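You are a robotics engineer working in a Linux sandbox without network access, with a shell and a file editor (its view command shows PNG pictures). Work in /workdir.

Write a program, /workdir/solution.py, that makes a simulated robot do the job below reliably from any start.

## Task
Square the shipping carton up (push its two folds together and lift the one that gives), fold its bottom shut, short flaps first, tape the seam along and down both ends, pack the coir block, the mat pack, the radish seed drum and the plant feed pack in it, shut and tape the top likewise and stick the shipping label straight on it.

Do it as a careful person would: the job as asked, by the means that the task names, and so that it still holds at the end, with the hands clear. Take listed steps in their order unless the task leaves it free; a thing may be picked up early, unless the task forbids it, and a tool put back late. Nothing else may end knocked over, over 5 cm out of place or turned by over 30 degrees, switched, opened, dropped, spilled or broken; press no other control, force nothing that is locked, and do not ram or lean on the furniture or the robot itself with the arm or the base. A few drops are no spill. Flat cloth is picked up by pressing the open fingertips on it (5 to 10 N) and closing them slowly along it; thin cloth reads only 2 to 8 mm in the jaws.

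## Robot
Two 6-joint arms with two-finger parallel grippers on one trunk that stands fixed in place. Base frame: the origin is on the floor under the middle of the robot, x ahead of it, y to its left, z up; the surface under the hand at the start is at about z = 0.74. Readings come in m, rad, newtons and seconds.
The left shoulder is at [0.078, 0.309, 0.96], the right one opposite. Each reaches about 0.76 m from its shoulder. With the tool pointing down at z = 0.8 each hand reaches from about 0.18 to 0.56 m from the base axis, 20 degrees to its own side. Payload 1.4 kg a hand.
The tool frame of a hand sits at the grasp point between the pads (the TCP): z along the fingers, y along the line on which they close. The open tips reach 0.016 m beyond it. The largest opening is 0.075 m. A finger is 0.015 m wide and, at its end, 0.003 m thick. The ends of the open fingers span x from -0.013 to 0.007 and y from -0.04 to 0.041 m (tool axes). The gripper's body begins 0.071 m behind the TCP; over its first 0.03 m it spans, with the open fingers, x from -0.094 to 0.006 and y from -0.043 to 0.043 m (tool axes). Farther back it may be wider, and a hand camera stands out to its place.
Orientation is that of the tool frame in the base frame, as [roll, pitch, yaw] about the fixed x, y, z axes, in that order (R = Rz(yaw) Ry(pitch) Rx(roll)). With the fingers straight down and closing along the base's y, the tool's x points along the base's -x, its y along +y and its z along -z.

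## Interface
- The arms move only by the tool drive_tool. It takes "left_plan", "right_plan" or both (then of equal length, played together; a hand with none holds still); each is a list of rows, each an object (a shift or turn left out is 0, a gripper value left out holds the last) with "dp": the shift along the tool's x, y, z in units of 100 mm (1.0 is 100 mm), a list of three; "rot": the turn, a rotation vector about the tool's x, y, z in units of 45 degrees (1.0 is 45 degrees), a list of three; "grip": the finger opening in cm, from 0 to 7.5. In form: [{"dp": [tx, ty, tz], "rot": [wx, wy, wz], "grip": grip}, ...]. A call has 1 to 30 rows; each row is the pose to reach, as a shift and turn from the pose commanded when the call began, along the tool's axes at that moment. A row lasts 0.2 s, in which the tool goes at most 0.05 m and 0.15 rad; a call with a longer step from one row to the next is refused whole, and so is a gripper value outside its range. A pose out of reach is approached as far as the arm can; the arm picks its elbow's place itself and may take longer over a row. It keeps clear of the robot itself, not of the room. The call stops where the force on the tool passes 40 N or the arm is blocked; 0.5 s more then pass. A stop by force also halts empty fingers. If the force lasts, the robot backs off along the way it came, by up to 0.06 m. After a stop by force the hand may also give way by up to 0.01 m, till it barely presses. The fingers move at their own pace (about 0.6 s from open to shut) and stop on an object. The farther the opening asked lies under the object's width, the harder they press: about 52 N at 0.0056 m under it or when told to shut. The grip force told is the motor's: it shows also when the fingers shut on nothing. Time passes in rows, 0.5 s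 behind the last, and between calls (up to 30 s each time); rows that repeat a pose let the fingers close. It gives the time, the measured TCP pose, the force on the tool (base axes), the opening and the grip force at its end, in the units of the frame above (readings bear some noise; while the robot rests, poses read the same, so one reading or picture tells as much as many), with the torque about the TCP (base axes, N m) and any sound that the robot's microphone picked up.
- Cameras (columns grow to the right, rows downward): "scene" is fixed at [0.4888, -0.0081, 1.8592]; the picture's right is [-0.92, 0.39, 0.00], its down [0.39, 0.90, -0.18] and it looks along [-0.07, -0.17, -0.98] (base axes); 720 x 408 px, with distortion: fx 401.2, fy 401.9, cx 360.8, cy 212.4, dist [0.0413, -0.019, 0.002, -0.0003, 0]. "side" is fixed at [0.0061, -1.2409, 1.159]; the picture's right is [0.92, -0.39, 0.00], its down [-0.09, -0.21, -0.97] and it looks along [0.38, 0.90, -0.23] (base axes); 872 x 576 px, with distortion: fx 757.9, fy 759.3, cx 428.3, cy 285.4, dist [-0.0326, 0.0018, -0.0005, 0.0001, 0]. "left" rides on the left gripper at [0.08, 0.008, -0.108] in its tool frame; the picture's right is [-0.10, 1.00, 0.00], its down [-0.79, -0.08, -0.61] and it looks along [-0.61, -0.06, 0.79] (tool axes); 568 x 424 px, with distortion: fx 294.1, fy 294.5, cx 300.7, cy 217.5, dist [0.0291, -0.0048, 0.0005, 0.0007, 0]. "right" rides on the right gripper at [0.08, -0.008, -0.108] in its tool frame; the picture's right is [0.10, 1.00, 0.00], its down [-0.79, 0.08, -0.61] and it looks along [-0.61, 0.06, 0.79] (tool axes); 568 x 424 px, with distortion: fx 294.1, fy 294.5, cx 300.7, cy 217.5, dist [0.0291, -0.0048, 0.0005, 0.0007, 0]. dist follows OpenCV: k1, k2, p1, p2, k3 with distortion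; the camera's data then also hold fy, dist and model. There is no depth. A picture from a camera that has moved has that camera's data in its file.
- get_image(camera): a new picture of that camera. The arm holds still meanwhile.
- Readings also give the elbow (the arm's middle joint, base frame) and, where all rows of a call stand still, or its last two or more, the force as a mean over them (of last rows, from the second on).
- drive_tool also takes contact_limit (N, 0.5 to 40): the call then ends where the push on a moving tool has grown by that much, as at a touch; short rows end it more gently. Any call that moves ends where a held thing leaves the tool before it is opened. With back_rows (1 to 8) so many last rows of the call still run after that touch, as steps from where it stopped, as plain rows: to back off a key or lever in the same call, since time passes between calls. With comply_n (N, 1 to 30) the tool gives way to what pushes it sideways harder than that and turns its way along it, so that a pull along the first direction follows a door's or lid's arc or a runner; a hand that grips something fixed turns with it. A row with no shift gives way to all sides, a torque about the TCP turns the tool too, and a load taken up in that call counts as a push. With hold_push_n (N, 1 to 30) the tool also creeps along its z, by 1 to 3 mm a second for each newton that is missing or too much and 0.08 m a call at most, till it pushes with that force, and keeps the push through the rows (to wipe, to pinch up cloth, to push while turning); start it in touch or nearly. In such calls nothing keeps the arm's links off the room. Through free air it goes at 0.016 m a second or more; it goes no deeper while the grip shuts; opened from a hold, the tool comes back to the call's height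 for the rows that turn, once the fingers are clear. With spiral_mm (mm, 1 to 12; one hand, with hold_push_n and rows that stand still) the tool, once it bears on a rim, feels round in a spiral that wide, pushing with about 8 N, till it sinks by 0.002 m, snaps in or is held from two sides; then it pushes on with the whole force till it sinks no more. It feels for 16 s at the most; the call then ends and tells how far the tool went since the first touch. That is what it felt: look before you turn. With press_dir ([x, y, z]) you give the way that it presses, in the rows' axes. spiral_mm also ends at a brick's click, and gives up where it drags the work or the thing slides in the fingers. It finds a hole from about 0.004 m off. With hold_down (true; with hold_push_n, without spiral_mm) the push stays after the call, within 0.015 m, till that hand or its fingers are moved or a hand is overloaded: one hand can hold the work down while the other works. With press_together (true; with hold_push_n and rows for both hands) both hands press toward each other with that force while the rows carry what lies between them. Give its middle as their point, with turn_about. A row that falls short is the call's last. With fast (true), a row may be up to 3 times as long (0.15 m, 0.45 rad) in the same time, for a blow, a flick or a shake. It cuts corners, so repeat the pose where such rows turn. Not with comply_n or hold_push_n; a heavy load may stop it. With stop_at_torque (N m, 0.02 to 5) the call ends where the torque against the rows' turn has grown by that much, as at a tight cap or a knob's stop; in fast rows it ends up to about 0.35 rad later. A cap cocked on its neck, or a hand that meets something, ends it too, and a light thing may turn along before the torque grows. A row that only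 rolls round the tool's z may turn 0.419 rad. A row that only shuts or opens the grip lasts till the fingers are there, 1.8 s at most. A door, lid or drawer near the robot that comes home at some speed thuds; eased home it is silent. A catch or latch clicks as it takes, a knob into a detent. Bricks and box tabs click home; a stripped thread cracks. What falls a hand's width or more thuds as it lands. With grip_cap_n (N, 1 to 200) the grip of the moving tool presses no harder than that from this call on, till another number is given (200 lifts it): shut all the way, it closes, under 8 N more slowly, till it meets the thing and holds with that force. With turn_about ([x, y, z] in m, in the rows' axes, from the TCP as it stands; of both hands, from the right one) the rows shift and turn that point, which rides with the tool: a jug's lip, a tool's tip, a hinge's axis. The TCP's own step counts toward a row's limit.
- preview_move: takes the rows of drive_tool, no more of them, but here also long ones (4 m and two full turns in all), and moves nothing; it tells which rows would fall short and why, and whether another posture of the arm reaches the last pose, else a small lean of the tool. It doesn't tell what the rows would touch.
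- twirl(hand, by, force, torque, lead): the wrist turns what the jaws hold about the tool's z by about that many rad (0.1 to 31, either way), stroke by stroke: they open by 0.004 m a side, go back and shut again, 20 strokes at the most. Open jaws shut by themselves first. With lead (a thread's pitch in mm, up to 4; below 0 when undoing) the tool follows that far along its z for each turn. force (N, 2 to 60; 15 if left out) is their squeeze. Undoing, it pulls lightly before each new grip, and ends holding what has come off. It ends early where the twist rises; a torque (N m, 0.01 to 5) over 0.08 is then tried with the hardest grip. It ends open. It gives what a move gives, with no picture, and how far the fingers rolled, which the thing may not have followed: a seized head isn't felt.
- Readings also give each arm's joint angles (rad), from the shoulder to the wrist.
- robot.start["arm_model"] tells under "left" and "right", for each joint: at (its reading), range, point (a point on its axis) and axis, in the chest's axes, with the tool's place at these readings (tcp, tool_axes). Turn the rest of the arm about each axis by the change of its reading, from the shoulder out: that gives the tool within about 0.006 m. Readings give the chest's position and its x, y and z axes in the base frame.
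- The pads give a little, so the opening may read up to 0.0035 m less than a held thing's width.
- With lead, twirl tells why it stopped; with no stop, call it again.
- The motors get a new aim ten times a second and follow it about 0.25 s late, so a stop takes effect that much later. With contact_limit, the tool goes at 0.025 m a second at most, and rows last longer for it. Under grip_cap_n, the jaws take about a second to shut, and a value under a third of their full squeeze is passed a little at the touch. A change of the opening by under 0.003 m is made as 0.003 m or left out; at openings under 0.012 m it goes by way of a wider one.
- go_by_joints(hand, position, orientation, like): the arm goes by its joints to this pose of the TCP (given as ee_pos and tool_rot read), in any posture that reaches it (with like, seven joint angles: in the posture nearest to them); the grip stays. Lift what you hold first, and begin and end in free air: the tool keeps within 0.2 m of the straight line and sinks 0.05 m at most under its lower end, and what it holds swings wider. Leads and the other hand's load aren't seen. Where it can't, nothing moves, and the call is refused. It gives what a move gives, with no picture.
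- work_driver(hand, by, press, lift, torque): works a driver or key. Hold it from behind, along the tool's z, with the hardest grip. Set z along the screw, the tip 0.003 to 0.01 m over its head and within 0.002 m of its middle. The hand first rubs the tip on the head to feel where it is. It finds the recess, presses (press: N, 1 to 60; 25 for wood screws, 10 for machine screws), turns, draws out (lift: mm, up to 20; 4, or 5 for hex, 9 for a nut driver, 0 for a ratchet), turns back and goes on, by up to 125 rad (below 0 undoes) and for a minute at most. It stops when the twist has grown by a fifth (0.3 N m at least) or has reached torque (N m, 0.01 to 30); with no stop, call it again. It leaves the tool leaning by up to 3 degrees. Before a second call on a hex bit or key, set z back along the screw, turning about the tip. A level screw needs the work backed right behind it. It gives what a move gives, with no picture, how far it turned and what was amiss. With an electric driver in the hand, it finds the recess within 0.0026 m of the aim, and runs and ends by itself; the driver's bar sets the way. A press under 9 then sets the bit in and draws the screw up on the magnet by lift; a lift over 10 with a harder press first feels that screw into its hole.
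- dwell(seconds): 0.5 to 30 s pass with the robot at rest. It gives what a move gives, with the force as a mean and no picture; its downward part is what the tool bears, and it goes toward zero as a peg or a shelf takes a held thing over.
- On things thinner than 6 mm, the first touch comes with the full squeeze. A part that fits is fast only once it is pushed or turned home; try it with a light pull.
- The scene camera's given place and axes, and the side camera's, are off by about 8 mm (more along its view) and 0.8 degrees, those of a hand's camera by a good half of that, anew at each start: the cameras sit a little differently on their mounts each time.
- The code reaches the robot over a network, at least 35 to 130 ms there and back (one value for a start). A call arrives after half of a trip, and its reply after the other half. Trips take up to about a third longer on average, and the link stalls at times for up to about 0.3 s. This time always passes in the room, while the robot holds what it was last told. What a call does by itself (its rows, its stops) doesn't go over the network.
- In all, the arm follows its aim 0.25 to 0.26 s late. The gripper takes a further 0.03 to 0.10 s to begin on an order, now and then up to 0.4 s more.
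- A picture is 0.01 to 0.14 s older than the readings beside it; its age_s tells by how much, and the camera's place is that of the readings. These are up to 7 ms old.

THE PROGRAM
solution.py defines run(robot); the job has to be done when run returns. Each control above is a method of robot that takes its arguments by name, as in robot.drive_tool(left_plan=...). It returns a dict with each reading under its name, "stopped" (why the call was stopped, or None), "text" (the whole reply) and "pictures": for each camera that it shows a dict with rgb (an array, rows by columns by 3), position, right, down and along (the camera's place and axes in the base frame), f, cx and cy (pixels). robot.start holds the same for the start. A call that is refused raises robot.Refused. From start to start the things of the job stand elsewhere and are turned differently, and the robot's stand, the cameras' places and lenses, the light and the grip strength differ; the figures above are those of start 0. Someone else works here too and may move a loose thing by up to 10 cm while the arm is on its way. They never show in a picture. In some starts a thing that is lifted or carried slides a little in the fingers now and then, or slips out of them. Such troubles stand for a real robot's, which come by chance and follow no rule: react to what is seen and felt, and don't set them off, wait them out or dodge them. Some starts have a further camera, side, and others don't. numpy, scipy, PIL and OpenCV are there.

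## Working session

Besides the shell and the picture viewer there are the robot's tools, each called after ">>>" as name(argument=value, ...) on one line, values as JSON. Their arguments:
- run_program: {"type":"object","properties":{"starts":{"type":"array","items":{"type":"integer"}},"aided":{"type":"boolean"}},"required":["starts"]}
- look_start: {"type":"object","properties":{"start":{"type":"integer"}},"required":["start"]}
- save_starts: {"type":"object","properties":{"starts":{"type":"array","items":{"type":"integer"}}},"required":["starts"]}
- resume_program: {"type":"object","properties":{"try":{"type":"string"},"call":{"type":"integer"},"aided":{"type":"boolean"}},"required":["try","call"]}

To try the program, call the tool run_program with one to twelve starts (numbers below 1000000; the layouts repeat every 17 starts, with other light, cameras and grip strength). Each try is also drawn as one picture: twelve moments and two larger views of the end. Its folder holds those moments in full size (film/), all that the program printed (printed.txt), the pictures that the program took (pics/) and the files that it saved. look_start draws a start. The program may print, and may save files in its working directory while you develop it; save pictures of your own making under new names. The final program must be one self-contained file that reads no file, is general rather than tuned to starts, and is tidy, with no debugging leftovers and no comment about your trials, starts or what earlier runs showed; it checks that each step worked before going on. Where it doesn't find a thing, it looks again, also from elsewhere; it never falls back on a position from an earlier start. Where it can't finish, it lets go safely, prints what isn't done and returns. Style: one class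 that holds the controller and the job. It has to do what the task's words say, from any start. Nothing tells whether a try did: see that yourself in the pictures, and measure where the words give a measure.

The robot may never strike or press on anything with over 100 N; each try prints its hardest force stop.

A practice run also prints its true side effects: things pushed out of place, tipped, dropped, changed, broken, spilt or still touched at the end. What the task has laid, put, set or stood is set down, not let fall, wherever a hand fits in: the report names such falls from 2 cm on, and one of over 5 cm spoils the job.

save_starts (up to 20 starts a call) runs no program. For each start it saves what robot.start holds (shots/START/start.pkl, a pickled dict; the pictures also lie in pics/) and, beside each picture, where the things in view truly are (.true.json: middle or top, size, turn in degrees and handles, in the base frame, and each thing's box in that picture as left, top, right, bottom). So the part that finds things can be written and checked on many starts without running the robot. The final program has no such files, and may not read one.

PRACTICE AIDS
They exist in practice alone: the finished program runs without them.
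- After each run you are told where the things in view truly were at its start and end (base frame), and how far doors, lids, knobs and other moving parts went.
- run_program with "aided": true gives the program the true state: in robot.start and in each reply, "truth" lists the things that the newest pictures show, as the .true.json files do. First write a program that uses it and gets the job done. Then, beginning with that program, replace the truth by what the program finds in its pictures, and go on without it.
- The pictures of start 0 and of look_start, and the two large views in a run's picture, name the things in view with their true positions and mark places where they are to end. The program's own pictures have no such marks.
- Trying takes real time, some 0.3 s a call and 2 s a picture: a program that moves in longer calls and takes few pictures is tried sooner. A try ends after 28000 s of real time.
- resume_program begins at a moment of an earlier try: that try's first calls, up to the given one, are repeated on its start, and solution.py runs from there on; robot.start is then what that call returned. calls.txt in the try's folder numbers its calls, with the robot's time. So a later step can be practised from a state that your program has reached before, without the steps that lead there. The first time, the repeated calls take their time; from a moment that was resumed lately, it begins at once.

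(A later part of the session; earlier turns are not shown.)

```bash
cd /workdir; cat > Q <<'EOF'
#!/bin/bash
# Q RUN 'from' ['to'] : compact log of one step
d=$(ls -d /workdir/runs/$1* | tail -1); awk -v a="$2" -v b="${3:-^== }" '$0~a{f=1} f{print} f&&$0~b&&$0!~a{exit}' $d/log.txt | grep -v "   spot\|hardest" | sed -E 's/^ +box/ #/; s/ [bt]:0,0,0,0//g; s/^ ([0-9]+) [0-9]+s/\1/; s/\(the readings.*//; s/0\.([0-9])/.\1/g; s/, /,/g' | tr '\n' '~' | sed 's/~ #/ #/g' | tr '~' '\n' | cut -c1-${CUT:-170}
EOF
chmod +x Q; ./Q 080 ">> squaring" | sed -n '4,26p'; ./Q 080 ">> standing" | sed -n '2p;6,13p'
```

```text
   confirm .98/308 at 411,-76,749 y-78 w2 0,0,0,0 0,0,0,0 err 2,1,-2 max 2
229 L 359,117,759 e-5,2,-4 r1 F1,1,5 g0
230 L 358,117,758 e-1,0,3 r1 F-2,4,16 g0
231 L 358,117,757 e0,0,4 r1 F-4,5,20 g0
232 L 358,117,758 e0,0,2 r1 F2,1,-1 g0
233 R 449,-278,758 e-2,-3,-5 r1 F-1,-1,10 g0
234 R 444,-277,761 e-7,-3,-6 r1 F8,-2,-3 g0
235 R 444,-272,766 e-6,-2,-5 r1 F9,-2,-2 g0
236 R 446,-269,767 e-3,-3,-5 r1 F9,-2,-4 g0
237 R 445,-265,767 e-3,-3,-6 r1 F9,-2,-3 g0
238 R 445,-260,767 e-2,-2,-6 r1 F10,-2,-4 g0
239 R 444,-258,767 e-2,-3,-6 r0 F8,-3,-3 g0 # w2 [.393,-.002,.746] y-78 t0
240 L 357,118,759 e-1,0,3 r1 F1,5,3 g0 R 442,-244,769 e-3,4,-5 r1 F7,-9,-3 g0 # w2 [.392,.009,.746] y-78 t0
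241 L 359,114,762 e2,-3,6 r1 F-2,22,0 g0 R 440,-238,770 e-4,9,-3 r2 F12,-23,-3 g0 # w2 [.391,.01,.746] y-78 t0
242 L 359,115,761 e2,-2,4 r1 F-7,22,14 g0 R 437,-235,798 e-7,10,2 r3 F11,-23,1 g0 # w14 [.391,.01,.746] y-78 t0
243 L 357,119,757 e0,0,2 r1 F1,2,11 g0 R 400,-65,906 e-5,7,0 r2 F-6,-5,1 g0 # w106 [.394,.006,.748] y-77 t1
245 L 360,117,759 e2,-1,2 r1 F-1,3,-3 g0 R 442,-254,850 e-2,-2,-1 r0 F-8,2,-1 g0 # w55 [.395,.005,.746] y-77 t0
246 R 426,-178,901 e0,-1,-2 r0 F9,-1,0 g60
247 R 434,-202,839 e2,-3,1 r0 F-8,-2,0 g60 # w34 [.395,.006,.746] y-77 t0
248 L 357,119,757 e0,0,1 r0 F1,1,11 g0 R 395,-51,893 e-5,7,-4 r2 F-5,-4,5 g61 # w106 [.395,.006,.748] y-77 t1
249 L 356,142,808 e3,-1,3 r1 F0,-2,-6 g0 # w106 [.395,.006,.746] y-77 t0
250 L 293,458,1024 e1,1,2 r1 F1,-1,-6 g0
251 R 383,11,859 e-3,-1,1 r1 F-5,-8,5 g60 # w135 [.396,.014,.746] y-78 t0
   carry right 30 0 4.626 .102 .019 [.401,-.048,.868]
267 R 290,-12,915 e1,1,2 r1 F-2,-2,5 g3 # b:0,0,0,-6 w91 [.389,.013,.751] y-78 t4
268 R 339,-6,1010 e0,-2,-9 r1 F-4,-4,-4 g3 # b:0,0,0,-1 w89 [.335,-.003,.823] y-82 t37
269 R 401,-10,1054 e-1,-3,-8 r1 F-7,-4,-7 g3 # b:0,0,0,-1 w89 [.315,-.008,.885] y-90 t63
270 R 434,-38,1052 e-1,-3,-5 r1 F-10,-6,-9 g3 # b:0,0,0,-1 w89 [.302,-.005,.919] y-103 t82
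271 R 445,-80,1014 e1,-2,-8 r1 F10,6,3 g3 # b:0,0,0,-1 w89 [.305,.003,.911] y-119 t93
272 R 460,-84,983 e-4,3,4 r1 F8,3,6 g3 # b:0,0,0,1 t:0,0,0,1 w89 [.329,-.004,.875] y-119 t91
273 R 463,-88,980 e-1,0,2 r0 F5,1,1 g40 # b:0,0,0,1 t:0,0,0,1 w89 [.329,-.004,.871] y-119 t90
274 R 464,-88,1025 e1,-1,-1 r0 F-10,-5,-5 g40 # b:0,0,0,1 t:0,0,1,1 w89 [.329,-.004,.871] y-119 t90
```

```bash
cd /workdir; python3 - <<'EOF'
from ed import *
sub('for sink in (0.004, 0.004, 0.001):','for sink in (0.004, 0.003, 0.002):')
EOF
python3 - <<'EOF'
from off import *
import off
off.log=lambda *a:None
s=off.mark('077_start0',220); s.__class__=Dev; s.robot=Record(T={},fake=True); s.zones['work']=s.rehearse(Packer.closing_steps,s.work); print(s.next_step()[0])
EOF
./mk -
```

```text
squaring the carton
```

>>> run_program(starts=[0,2,3,4,6,11,15,16], aided=true)

```text
start 0: the program ran to its end; ended at 1397 s after 774 calls; force stops 0; side effects: none; picture: runs/081_start0/film.png
truly, at the start (base frame, m): shipping carton middle [0.417, -0.068, 0.741], turned -89.0 degrees; coir block middle [0.435, 0.126, 0.756], turned -72.0 degrees; shipping carton inside top [0.373, -0.069, 0.818], turned -89.0 degrees; mat pack middle [0.63, 0.001, 0.754], turned -98.0 degrees; radish seed drum middle [0.63, -0.273, 0.762], turned -25.0 degrees; plant feed pack middle [0.45, -0.371, 0.761], turned -70.0 degrees; shipping label middle [0.535, 0.134, 0.815], turned -81.0 degrees; shipping carton right bottom flap middle [0.337, -0.25, 0.744], turned to -0.0 degrees (shut 90.0, open 0.0); green tape gun middle [0.514, -0.481, 0.769], turned 0.0 degrees; shipping carton back bottom flap middle [0.332, -0.22, 0.75], turned to 0.0 degrees (shut 90.0, open 0.0); shipping carton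 right wall middle [0.422, -0.248, 0.744], turned to 2.0 degrees (shut 90.0, open 0.0); shipping carton back wall middle [0.421, -0.218, 0.75], turned to 178.0 degrees (shut 90.0, open 0.0); label feeder middle [0.561, 0.138, 0.777], turned -81.0 degrees; shipping carton right top flap middle [0.507, -0.246, 0.744], turned to -0.0 degrees (shut 90.0, open 0.0)
truly, at the end (base frame, m): shipping carton middle [0.38, -0.128, 0.792], turned 148.0 degrees; shipping label middle [0.535, 0.134, 0.815], turned -81.0 degrees
truly, parts that move: shipping carton right bottom flap turns from 90 (shut) to 0 (open) degrees: -0 at the start, -0 to 145.8 on the way, 89.8 at the end; shipping carton back bottom flap turns from 90 (shut) to 0 (open) degrees: 0 at the start, -7.9 to 90.4 on the way, 90.1 at the end; shipping carton right wall turns from 90 (shut) to 0 (open) degrees: 2 at the start, 2 to 135 on the way, 89.6 at the end; shipping carton back wall turns from 90 (shut) to 0 (open) degrees: 178 at the start, 45 to 178 on the way, 90.4 at the end; shipping carton right top flap turns from 90 (shut) to 0 (open) degrees: -0 at the start, -0.8 to 145.6 on the way, 90.7 at the end; shipping carton left bottom flap turns from 90 (shut) to 0 (open) degrees: 0 at the start, 0 to 142.5 on the way, 89.7 at the end; shipping carton front bottom flap turns from 90 (shut) to 0 (open) degrees: 0 at the start, -2.1 to 90.4 on the way, 90 at the end; shipping carton left wall turns from 90 (shut) to 0 (open) degrees: 2 at the start, 2 to 135 on the way, 89.6 at the end
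While taping the bottom: the gun is not where it was.
While taping the top: the gun is not where it was.
The carton is packed, taped and labelled.

start 2: the program ran to its end; ended at 1549 s after 822 calls; force stops 0; side effects: none; picture: runs/081_start2/film.png
truly, at the start (base frame, m): shipping carton middle [0.337, -0.026, 0.737], turned -2.0 degrees; coir block middle [0.609, 0.208, 0.751], turned 57.0 degrees; shipping carton inside top [0.336, -0.07, 0.814], turned -2.0 degrees; mat pack middle [0.283, 0.182, 0.749], turned -163.0 degrees; radish seed drum middle [0.487, -0.256, 0.757], turned 141.0 degrees; plant feed pack middle [0.28, -0.238, 0.756], turned -122.0 degrees; shipping label middle [0.407, 0.359, 0.81], turned -80.0 degrees; shipping carton left top flap middle [0.31, 0.06, 0.743], turned to 0.0 degrees (shut 90.0, open 0.0); shipping carton front top flap middle [0.34, 0.063, 0.737], turned to 0.0 degrees (shut 90.0, open 0.0); shipping carton left bottom flap middle [0.304, -0.109, 0.743], turned to 0.0 degrees (shut 90.0, open 0.0); shipping carton front bottom flap middle [0.334, -0.114, 0.737], turned to 0.0 degrees (shut 90.0, open 0.0); shipping carton left wall middle [0.307, -0.025, 0.743], turned to 2.0 degrees (shut 90.0, open 0.0); shipping carton back bottom flap middle [0.484, -0.12, 0.746], turned to 0.0 degrees (shut 90.0, open 0.0); shipping carton right bottom flap middle [0.514, -0.117, 0.739], turned to -0.0 degrees (shut 90.0, open 0.0); shipping carton back top flap middle [0.49, 0.058, 0.746], turned to 0.0 degrees (shut 90.0, open 0.0); shipping carton back wall middle [0.487, -0.031, 0.746], turned to 178.0 degrees (shut 90.0, open 0.0)
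truly, at the end (base frame, m): shipping carton middle [0.392, -0.103, 0.787], turned 156.0 degrees; shipping label middle [0.407, 0.359, 0.81], turned -80.0 degrees; green tape gun middle [0.431, -0.469, 0.764], turned -5.0 degrees; label feeder middle [0.432, 0.364, 0.773], turned -80.0 degrees
truly, parts that move: shipping carton left top flap turns from 90 (shut) to 0 (open) degrees: 0 at the start, -1.4 to 140.8 on the way, 90.3 at the end; shipping carton front top flap turns from 90 (shut) to 0 (open) degrees: 0 at the start, -4.9 to 90.4 on the way, 90.3 at the end; shipping carton left bottom flap turns from 90 (shut) to 0 (open) degrees: 0 at the start, 0 to 143.6 on the way, 89.7 at the end; shipping carton front bottom flap turns from 90 (shut) to 0 (open) degrees: 0 at the start, -2.2 to 90.4 on the way, 90 at the end; shipping carton left wall turns from 90 (shut) to 0 (open) degrees: 2 at the start, 2 to 135 on the way, 89.6 at the end; shipping carton back bottom flap turns from 90 (shut) to 0 (open) degrees: 0 at the start, -7.3 to 90.4 on the way, 90.1 at the end; shipping carton right bottom flap turns from 90 (shut) to 0 (open) degrees: -0 at the start, -0.1 to 142.8 on the way, 89.7 at the end; shipping carton back top flap turns from 90 (shut) to 0 (open) degrees: 0 at the start, -1.4 to 90.4 on the way, 90.3 at the end
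While packing the coir block: the coir block is not where it was.
The carton is packed, taped and labelled.

start 3: the program ran to its end; ended at 1162 s after 675 calls; force stops 0; side effects: none; picture: runs/081_start3/film.png
truly, at the start (base frame, m): shipping carton middle [0.337, -0.103, 0.748], turned -90.0 degrees; coir block middle [0.51, 0.085, 0.762], turned -102.0 degrees; shipping carton inside top [0.292, -0.103, 0.824], turned -90.0 degrees; mat pack middle [0.366, 0.161, 0.76], turned -179.0 degrees; radish seed drum middle [0.584, -0.252, 0.768], turned -169.0 degrees; plant feed pack middle [0.593, -0.146, 0.767], turned 173.0 degrees; shipping label middle [0.383, 0.327, 0.821], turned -101.0 degrees; label feeder middle [0.409, 0.322, 0.783], turned -101.0 degrees; shipping carton back bottom flap middle [0.249, -0.253, 0.757], turned to 0.0 degrees (shut 90.0, open 0.0); shipping carton back wall middle [0.338, -0.253, 0.757], turned to 178.0 degrees (shut 90.0, open 0.0); shipping carton right bottom flap middle [0.253, -0.283, 0.75], turned to -0.0 degrees (shut 90.0, open 0.0); shipping carton front bottom flap middle [0.248, -0.103, 0.748], turned to 0.0 degrees (shut 90.0, open 0.0); shipping carton right wall middle [0.338, -0.283, 0.75], turned to 2.0 degrees (shut 90.0, open 0.0); shipping carton left bottom flap middle [0.252, -0.073, 0.754], turned to 0.0 degrees (shut 90.0, open 0.0); shipping carton left wall middle [0.337, -0.073, 0.754], turned to 2.0 degrees (shut 90.0, open 0.0); shipping carton back top flap middle [0.427, -0.252, 0.757], turned to 0.0 degrees (shut 90.0, open 0.0)
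truly, at the end (base frame, m): shipping carton middle [0.391, -0.103, 0.798], turned 156.0 degrees; shipping label middle [0.383, 0.327, 0.821], turned -101.0 degrees; label feeder middle [0.409, 0.322, 0.783], turned -101.0 degrees
truly, parts that move: shipping carton back bottom flap turns from 90 (shut) to 0 (open) degrees: 0 at the start, -7.7 to 90.4 on the way, 90.1 at the end; shipping carton back wall turns from 90 (shut) to 0 (open) degrees: 178 at the start, 45 to 178 on the way, 90.4 at the end; shipping carton right bottom flap turns from 90 (shut) to 0 (open) degrees: -0 at the start, -0 to 147.6 on the way, 89.7 at the end; shipping carton front bottom flap turns from 90 (shut) to 0 (open) degrees: 0 at the start, -2 to 90.4 on the way, 90 at the end; shipping carton right wall turns from 90 (shut) to 0 (open) degrees: 2 at the start, 2 to 135 on the way, 89.6 at the end; shipping carton left bottom flap turns from 90 (shut) to 0 (open) degrees: 0 at the start, 0 to 146.2 on the way, 89.8 at the end; shipping carton left wall turns from 90 (shut) to 0 (open) degrees: 2 at the start, 2 to 135 on the way, 89.6 at the end; shipping carton back top flap turns from 90 (shut) to 0 (open) degrees: 0 at the start, -1.4 to 90.4 on the way, 90.4 at the end
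The carton is packed, taped and labelled.

start 4: the program ran to its end; ended at 1520 s after 844 calls; force stops 0; side effects: none; picture: runs/081_start4/film.png
truly, at the start (base frame, m): coir block middle [0.65, 0.048, 0.753], turned 142.0 degrees; shipping carton inside top [0.404, -0.117, 0.816], turned -108.0 degrees; mat pack middle [0.449, 0.062, 0.751], turned 83.0 degrees; radish seed drum middle [0.666, -0.221, 0.759], turned -145.0 degrees; plant feed pack middle [0.347, -0.413, 0.758], turned 28.0 degrees; shipping label middle [0.567, 0.214, 0.813], turned -85.0 degrees; shipping carton back bottom flap middle [0.317, -0.247, 0.748], turned to 0.0 degrees (shut 90.0, open 0.0); shipping carton right bottom flap middle [0.312, -0.277, 0.742], turned to -0.0 degrees (shut 90.0, open 0.0); shipping carton back wall middle [0.402, -0.274, 0.748], turned to 178.0 degrees (shut 90.0, open 0.0); shipping carton right wall middle [0.392, -0.302, 0.742], turned to 2.0 degrees (shut 90.0, open 0.0); shipping carton front bottom flap middle [0.362, -0.104, 0.739], turned to 0.0 degrees (shut 90.0, open 0.0); shipping carton left bottom flap middle [0.375, -0.076, 0.746], turned to 0.0 degrees (shut 90.0, open 0.0); shipping carton back top flap middle [0.486, -0.3, 0.748], turned to 0.0 degrees (shut 90.0, open 0.0); shipping carton right top flap middle [0.473, -0.328, 0.742], turned to -0.0 degrees (shut 90.0, open 0.0); shipping carton left wall middle [0.456, -0.102, 0.746], turned to 2.0 degrees (shut 90.0, open 0.0); shipping carton front top flap middle [0.531, -0.157, 0.739], turned to 0.0 degrees (shut 90.0, open 0.0)
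truly, at the end (base frame, m): shipping carton middle [0.401, -0.078, 0.79], turned 158.0 degrees; shipping label middle [0.427, 0.02, 0.842], turned -111.0 degrees; green tape gun middle [0.441, -0.617, 0.766], turned 7.0 degrees
truly, parts that move: shipping carton back bottom flap turns from 90 (shut) to 0 (open) degrees: 0 at the start, -9.6 to 90.4 on the way, 90 at the end; shipping carton right bottom flap turns from 90 (shut) to 0 (open) degrees: -0 at the start, -0 to 145.7 on the way, 89.8 at the end; shipping carton back wall turns from 90 (shut) to 0 (open) degrees: 178 at the start, 45 to 178 on the way, 90.6 at the end; shipping carton right wall turns from 90 (shut) to 0 (open) degrees: 2 at the start, 2 to 135 on the way, 89.4 at the end; shipping carton front bottom flap turns from 90 (shut) to 0 (open) degrees: 0 at the start, -2.1 to 90.4 on the way, 90 at the end; shipping carton left bottom flap turns from 90 (shut) to 0 (open) degrees: 0 at the start, 0 to 143.2 on the way, 89.7 at the end; shipping carton back top flap turns from 90 (shut) to 0 (open) degrees: 0 at the start, -15.1 to 90.4 on the way, 90.3 at the end; shipping carton right top flap turns from 90 (shut) to 0 (open) degrees: -0 at the start, -3.3 to 144 on the way, 90.3 at the end
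While moving the mat pack aside: the mat pack has moved.
While packing the radish seed drum: the radish seed drum has moved.
While folding the top's short flaps: a hand has lost its flap.
The carton is packed, taped and labelled.

start 6: the program ran to its end; ended at 536 s after 277 calls; force stops 0; side effects: none; picture: runs/081_start6/film.png
truly, at the start (base frame, m): shipping carton middle [0.49, -0.035, 0.749], turned -81.0 degrees; coir block middle [0.769, 0.169, 0.763], turned 71.0 degrees; shipping carton inside top [0.446, -0.042, 0.825], turned -81.0 degrees; mat pack middle [0.384, 0.179, 0.761], turned -22.0 degrees; radish seed drum middle [0.516, -0.323, 0.769], turned 66.0 degrees; plant feed pack middle [0.718, -0.171, 0.768], turned -65.0 degrees; shipping label middle [0.483, 0.238, 0.822], turned -81.0 degrees; shipping carton back bottom flap middle [0.425, -0.197, 0.758], turned to 0.0 degrees (shut 90.0, open 0.0); shipping carton right bottom flap middle [0.434, -0.226, 0.751], turned to -0.0 degrees (shut 90.0, open 0.0); shipping carton front bottom flap middle [0.402, -0.049, 0.749], turned to 0.0 degrees (shut 90.0, open 0.0); shipping carton back wall middle [0.513, -0.184, 0.758], turned to 178.0 degrees (shut 90.0, open 0.0); shipping carton left bottom flap middle [0.402, -0.019, 0.755], turned to 0.0 degrees (shut 90.0, open 0.0); shipping carton right wall middle [0.518, -0.214, 0.751], turned to 2.0 degrees (shut 90.0, open 0.0); shipping carton left wall middle [0.486, -0.006, 0.755], turned to 2.0 degrees (shut 90.0, open 0.0); shipping carton back top flap middle [0.601, -0.17, 0.758], turned to 0.0 degrees (shut 90.0, open 0.0); shipping carton right top flap middle [0.602, -0.2, 0.751], turned to -0.0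 degrees (shut 90.0, open 0.0)
truly, at the end (base frame, m): shipping carton middle [0.49, -0.035, 0.749], turned -81.0 degrees; coir block middle [0.821, 0.271, 0.763], turned 46.0 degrees; shipping carton inside top [0.446, -0.042, 0.825], turned -81.0 degrees; mat pack middle [0.4, 0.373, 0.761], turned 13.0 degrees; radish seed drum middle [0.446, -0.418, 0.769], turned -60.0 degrees; plant feed pack middle [0.438, -0.493, 0.768], turned -116.0 degrees; shipping label middle [0.483, 0.239, 0.822], turned -80.0 degrees
truly, parts that move: shipping carton back bottom flap turns from 90 (shut) to 0 (open) degrees: 0 at the start, 0 to 0 on the way, 0 at the end; shipping carton right bottom flap turns from 90 (shut) to 0 (open) degrees: -0 at the start, -0 to -0 on the way, -0 at the end; shipping carton front bottom flap turns from 90 (shut) to 0 (open) degrees: 0 at the start, 0 to 0 on the way, 0 at the end; shipping carton back wall turns from 90 (shut) to 0 (open) degrees: 178 at the start, 178 to 178 on the way, 178 at the end; shipping carton left bottom flap turns from 90 (shut) to 0 (open) degrees: 0 at the start, 0 to 0 on the way, 0 at the end; shipping carton right wall turns from 90 (shut) to 0 (open) degrees: 2 at the start, 2 to 2 on the way, 2 at the end; shipping carton left wall turns from 90 (shut) to 0 (open) degrees: 2 at the start, 2 to 2 on the way, 2 at the end; shipping carton back top flap turns from 90 (shut) to 0 (open) degrees: 0 at the start, 0 to 0 on the way, 0 at the end
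While moving the coir block aside: the coir block is not where it was.
While moving the coir block aside: the coir block is not in the fingers.
While moving the coir block aside: the coir block is not where it was.
While moving the coir block aside: no pose of the right hand reaches there.
While moving the coir block aside: no pose of the right hand reaches there.
Stopped, because moving the coir block aside does not work. Not done: the bottom, packing the coir block, packing the mat pack, packing the radish seed drum, packing the plant feed pack, the top, the label.

start 11: the program ran to its end; ended at 1346 s after 731 calls; force stops 0; side effects: none; picture: runs/081_start11/film.png
truly, at the start (base frame, m): shipping carton middle [0.524, -0.202, 0.745], turned -132.0 degrees; coir block middle [0.466, 0.05, 0.76], turned -96.0 degrees; shipping carton inside top [0.491, -0.172, 0.822], turned -132.0 degrees; mat pack middle [0.65, 0.02, 0.758], turned -40.0 degrees; radish seed drum middle [0.59, -0.411, 0.766], turned 154.0 degrees; plant feed pack middle [0.67, -0.48, 0.765], turned 170.0 degrees; shipping label middle [0.692, 0.147, 0.819], turned -76.0 degrees; green tape gun middle [0.412, -0.643, 0.773], turned 14.0 degrees; shipping carton right wall middle [0.403, -0.336, 0.748], turned to 2.0 degrees (shut 90.0, open 0.0); shipping carton right bottom flap middle [0.34, -0.278, 0.748], turned to -0.0 degrees (shut 90.0, open 0.0); shipping carton right top flap middle [0.466, -0.392, 0.748], turned to -0.0 degrees (shut 90.0, open 0.0); shipping carton back wall middle [0.423, -0.313, 0.754], turned to 178.0 degrees (shut 90.0, open 0.0); shipping carton back bottom flap middle [0.357, -0.253, 0.754], turned to 0.0 degrees (shut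 90.0, open 0.0); shipping carton back top flap middle [0.489, -0.373, 0.754], turned to 0.0 degrees (shut 90.0, open 0.0)
truly, at the end (base frame, m): shipping carton middle [0.407, -0.102, 0.796], turned 157.0 degrees; shipping label middle [0.436, -0.007, 0.848], turned -113.0 degrees; green tape gun middle [0.411, -0.645, 0.773], turned 14.0 degrees
truly, parts that move: shipping carton right wall turns from 90 (shut) to 0 (open) degrees: 2 at the start, 2 to 135 on the way, 89.2 at the end; shipping carton right bottom flap turns from 90 (shut) to 0 (open) degrees: -0 at the start, -0 to 142.9 on the way, 89.7 at the end; shipping carton right top flap turns from 90 (shut) to 0 (open) degrees: -0 at the start, -2.1 to 144.6 on the way, 90.1 at the end; shipping carton back wall turns from 90 (shut) to 0 (open) degrees: 178 at the start, 45 to 178 on the way, 90.8 at the end; shipping carton back bottom flap turns from 90 (shut) to 0 (open) degrees: 0 at the start, -5 to 90.3 on the way, 90 at the end; shipping carton back top flap turns from 90 (shut) to 0 (open) degrees: 0 at the start, -1.5 to 90.4 on the way, 90.3 at the end; shipping carton front bottom flap turns from 90 (shut) to 0 (open) degrees: 0 at the start, -2.1 to 90.3 on the way, 90 at the end; shipping carton left bottom flap turns from 90 (shut) to 0 (open) degrees: 0 at the start, 0 to 142.4 on the way, 89.7 at the end
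The carton is packed, taped and labelled.

start 15: the program ran to its end; ended at 1564 s after 848 calls; force stops 0; side effects: none; picture: runs/081_start15/film.png
truly, at the start (base frame, m): shipping carton middle [0.463, 0.052, 0.747], turned -71.0 degrees; coir block middle [0.679, 0.22, 0.761], turned 120.0 degrees; shipping carton inside top [0.421, 0.038, 0.823], turned -71.0 degrees; mat pack middle [0.56, 0.253, 0.759], turned 26.0 degrees; radish seed drum middle [0.702, 0.031, 0.767], turned -50.0 degrees; plant feed pack middle [0.73, -0.052, 0.766], turned 47.0 degrees; shipping label middle [0.32, 0.48, 0.82], turned -105.0 degrees; label feeder middle [0.346, 0.473, 0.782], turned -105.0 degrees; shipping carton left wall middle [0.453, 0.081, 0.753], turned to 2.0 degrees (shut 90.0, open 0.0); shipping carton left bottom flap middle [0.373, 0.053, 0.753], turned to 0.0 degrees (shut 90.0, open 0.0); shipping carton left top flap middle [0.533, 0.109, 0.753], turned to 0.0 degrees (shut 90.0, open 0.0); shipping carton front bottom flap middle [0.379, 0.023, 0.747], turned to 0.0 degrees (shut 90.0, open 0.0); shipping carton front top flap middle [0.547, 0.081, 0.747], turned to 0.0 degrees (shut 90.0, open 0.0); shipping carton right bottom flap middle [0.441, -0.146, 0.749], turned to -0.0 degrees (shut 90.0, open 0.0); shipping carton back bottom flap middle [0.428, -0.118, 0.756], turned to 0.0 degrees (shut 90.0, open 0.0); shipping carton back wall middle [0.512, -0.089, 0.756], turned to 178.0 degrees (shut 90.0, open 0.0)
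truly, at the end (base frame, m): shipping carton middle [0.396, -0.099, 0.797], turned 158.0 degrees; shipping label middle [0.42, -0.006, 0.85], turned -112.0 degrees; label feeder middle [0.346, 0.473, 0.782], turned -105.0 degrees
truly, parts that move: shipping carton left wall turns from 90 (shut) to 0 (open) degrees: 2 at the start, 2 to 135 on the way, 89.1 at the end; shipping carton left bottom flap turns from 90 (shut) to 0 (open) degrees: 0 at the start, 0 to 144.9 on the way, 89.7 at the end; shipping carton left top flap turns from 90 (shut) to 0 (open) degrees: 0 at the start, -4.6 to 140.9 on the way, 90.4 at the end; shipping carton front bottom flap turns from 90 (shut) to 0 (open) degrees: 0 at the start, -2.2 to 90.4 on the way, 90 at the end; shipping carton front top flap turns from 90 (shut) to 0 (open) degrees: 0 at the start, -5.5 to 90.4 on the way, 90.3 at the end; shipping carton right bottom flap turns from 90 (shut) to 0 (open) degrees: -0 at the start, -0 to 143.8 on the way, 89.7 at the end; shipping carton back bottom flap turns from 90 (shut) to 0 (open) degrees: 0 at the start, -7.3 to 90.3 on the way, 90 at the end; shipping carton back wall turns from 90 (shut) to 0 (open) degrees: 178 at the start, 45 to 178 on the way, 90.9 at the end
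While moving the radish seed drum aside: the left hand cannot reach that far.
While moving the plant feed pack aside: the right hand cannot reach that far.
While packing the coir block: a move was cut short: stopped in row 6 (left hand): the held thing left the tool; the commanded pose is now the measured one.
The carton is packed, taped and labelled.

start 16: the program ran to its end; ended at 1387 s after 791 calls; force stops 0; side effects: none; picture: runs/081_start16/film.png
truly, at the start (base frame, m): shipping carton middle [0.373, 0.052, 0.739], turned -93.0 degrees; coir block middle [0.603, 0.196, 0.753], turned -59.0 degrees; shipping carton inside top [0.329, 0.055, 0.816], turned -93.0 degrees; mat pack middle [0.315, 0.254, 0.751], turned -161.0 degrees; radish seed drum middle [0.562, 0.098, 0.759], turned 90.0 degrees; plant feed pack middle [0.514, -0.251, 0.758], turned 127.0 degrees; shipping label middle [0.488, 0.332, 0.813], turned -91.0 degrees; shipping carton back bottom flap middle [0.277, -0.093, 0.748], turned to 0.0 degrees (shut 90.0, open 0.0); shipping carton back wall middle [0.365, -0.097, 0.748], turned to 178.0 degrees (shut 90.0, open 0.0); shipping carton front bottom flap middle [0.285, 0.057, 0.739], turned to 0.0 degrees (shut 90.0, open 0.0); shipping carton left bottom flap middle [0.29, 0.087, 0.746], turned to 0.0 degrees (shut 90.0, open 0.0); shipping carton left wall middle [0.375, 0.082, 0.746], turned to 2.0 degrees (shut 90.0, open 0.0); shipping carton back top flap middle [0.454, -0.102, 0.748], turned to 0.0 degrees (shut 90.0, open 0.0); shipping carton front top flap middle [0.462, 0.048, 0.739], turned to 0.0 degrees (shut 90.0, open 0.0); shipping carton left top flap middle [0.46, 0.078, 0.746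], turned to 0.0 degrees (shut 90.0, open 0.0); label feeder middle [0.514, 0.332, 0.775], turned -91.0 degrees
truly, at the end (base frame, m): shipping carton middle [0.388, -0.103, 0.79], turned 156.0 degrees; shipping label middle [0.424, -0.01, 0.842], turned -113.0 degrees
truly, parts that move: shipping carton back bottom flap turns from 90 (shut) to 0 (open) degrees: 0 at the start, -10.1 to 90.4 on the way, 90 at the end; shipping carton back wall turns from 90 (shut) to 0 (open) degrees: 178 at the start, 45 to 178 on the way, 90.6 at the end; shipping carton front bottom flap turns from 90 (shut) to 0 (open) degrees: 0 at the start, -2.1 to 90.4 on the way, 90 at the end; shipping carton left bottom flap turns from 90 (shut) to 0 (open) degrees: 0 at the start, 0 to 144.1 on the way, 89.7 at the end; shipping carton left wall turns from 90 (shut) to 0 (open) degrees: 2 at the start, 2 to 135 on the way, 89.4 at the end; shipping carton back top flap turns from 90 (shut) to 0 (open) degrees: 0 at the start, -1.4 to 90.4 on the way, 90.4 at the end; shipping carton front top flap turns from 90 (shut) to 0 (open) degrees: 0 at the start, -3.1 to 90.4 on the way, 90.3 at the end; shipping carton left top flap turns from 90 (shut) to 0 (open) degrees: 0 at the start, 0 to 140.9 on the way, 90.5 at the end
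The carton is packed, taped and labelled.
```

```bash
cd /workdir; cat src/78_label.py; ls
```

```text
    # ------------------------------------------------------------ the label

    @staticmethod
    def peel_poses(middle, R, bend, azimuth, flip):
        """Tool poses that pinch the end of a flat label, bent up by bend, and peel it off."""
        bend, azimuth, flip = (np.reshape(a, (-1, 1)) for a in (bend, azimuth, flip))
        chord = (bend + 10 * cos(bend)) * vec(0.03, 0.19, 0.4, 0.7, 1, 1)
        span = LABEL[0] - vec(0.013, 0.015, 0.015, 0.014, 0.013, 0.013)
        tip = np.stack([LABEL[0] / 2 - span * cos(chord), -np.clip(azimuth / 2400, -0.022, 0.022) + 0 * chord,
                        span * sin(chord) + vec(0, 0, 0, 0, 0, 0.04)], -1)
        tool = R @ rot(Y, bend + 0 * chord) @ rot(Z, azimuth) @ np.column_stack([Y, Z, X]) @ rot(Z, flip)
        return middle + tip @ R.T - tool @ TIP, tool

    def label_plans(self, place):
        """Grasps that serve both at the feeder and on the carton."""
        feeder, bend = self.things["feeder"], np.arange(20, 66, 5)
        ends = (feeder.p + feeder.R @ vec(-0.026, 0, FEEDER[2]), feeder.R, 0.045, "feeder"), (place, self.lid().R, 0.02, "carton")
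        for hand, azimuth, flip in product(SIDE, range(-60, 61, 10), (0, 180)):
            cost = ((bend - 35) / 25) ** 2 + (azimuth / 60) ** 2
            with suppress(Trouble):
                take, put = (self.rate(hand, *self.peel_poses(middle, R, bend, azimuth, flip), grip, cost, (name,), ("arm",))[0]
                             for middle, R, grip, name in ends)
                yield Record(cost=take.cost + put.cost, hand=hand, place=place, take=take.ways, put=put.ways,
                             opening=min(0.04 / sin(bend[take.index]), 0.065))

    def press_pose(self, hand, points):
        """Poses of two fingertips that press on points of the lid."""
        way, tilt, flip = (a[:, None] for a in grid(range(-120, 121, 15), range(0, 61, 10), (0, 180)))
        R = self.lid().R @ leaning(way, tilt + np.zeros(len(points)), way + flip)
        return self.rate(hand, points + 0.003 * Z - R @ TIP, R, 0.036, (sin(way) ** 2 + (tilt / 40) ** 2)[:, 0], ("carton",))[0].ways

    def stick_label(self):
        plans = sorted(self.label_plans(self.lid().at(0, 0.02, CARD / 2)), key=lambda plan: plan.cost)[:8]
        best = cheapest(lambda plan: self.rehearse(Packer.lay_label, plan, plan.cost), plans)
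        log('   label', best.choice.hand, best.choice.cost, best.cost, best.room, best.gap, best.apart, best.choice.opening, best.why)
        self.lay_label(best.choice)

    def lay_label(self, plan):
        """One hand peels the label off and rolls it onto the carton; the other holds it there and presses it on."""
        lid, feeder, place = self.lid(), self.things["feeder"], plan.place
        hand, other, first = plan.hand, OTHER[plan.hand], plan.take[0]
        self.stow(other)
        self.travel(**{hand: Way(first.p + feeder.R @ vec(-0.015, 0, 0.035), first.R, plan.opening)})
        self.confirm("feeder", hand)
        self.move(0.04, **{hand: first})
        self.settle(hand)
        self.set_grip(hand, 0.68 * plan.opening)
        self.move(0.04, **{hand: plan.take[1]._replace(grip=0.012)})
        self.set_grip(hand, 0)
        self.move(0.04, **{hand: plan.take[2:]})
        last = plan.take[-1]
        loose = feeder.p + feeder.R @ vec(0.02, 0, FEEDER[2] + 0.06)
        self.arms[hand].held = np.r_[(loose - last.p) @ last.R, 0.045][None]
        self.travel(**{hand: plan.put[-1]})
        self.settle(hand)
        self.move(0.03, **{hand: plan.put[-2:0:-1]})
        self.arms[hand].held = np.zeros((0, 4))
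        above, way = self.press_pose(other, place + 0.03 * lid.R[:, 0] + vec(0.03, 0)[:, None] * Z)
        self.travel(**{other: above._replace(grip=0.036)})
        self.move(0.05, **{other: [way, way._replace(push=-10 * Z)]})
        self.set_grip(hand, 0.015)
        self.shift(hand, -0.04 * lid.R[:, 0], 0.03)
        self.stow(hand)
        self.lift_off(other, 0.015)
        dabs = self.press_pose(other, place + np.linspace(0.05, -0.05, 9)[:, None] * lid.R[:, 0])
        self.travel(**{other: dabs[0]._replace(p=dabs[0].p + 0.015 * Z)})
        self.move(0.07, **{other: [Way(way.p + up * Z, way.R, None, -force * Z) for way in dabs
                                   for up, force in ((0.01, 0), (0, 0), (0, 9), (0, 0), (0.01, 0))]})
        self.lift_off(other)

    def find_label(self, views):
        """The label, if it lies on the lid."""
        lid = self.lid()
        found = search(views, [("white", rim(*LABEL - 0.006, 0)), ("-white", rim(*LABEL + 0.01, 0))], lid.p[2] + CARD / 2,
                       lambda p: norm(p - lid.p) < 0.08)
        log('   check label', found.score, found.score and ((found.p - lid.p) @ lid.R).round(3), found.score and wrap(heading(found.R[:, 0]) - lid.yaw, 180))
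        return found if found.score > 0.5 else None
L
Q
S
__pycache__
a.py
all21
b.py
base.py
bx
c.py
col.py
ctl.py
det.py
dev.py
dry.py
drycls.py
ed.py
feas.py
fin
j1.py
j2.py
j3.py
j4.py
j5.py
last
lib.py
mk
mont.py
new.py
off.py
old
pics
rs
runs
scenes.pk
shots
show
solution.py
src
st.py
st_gun.py
st_t1.py
start0
stop.py
tl
v
viz.py
x1.py
```

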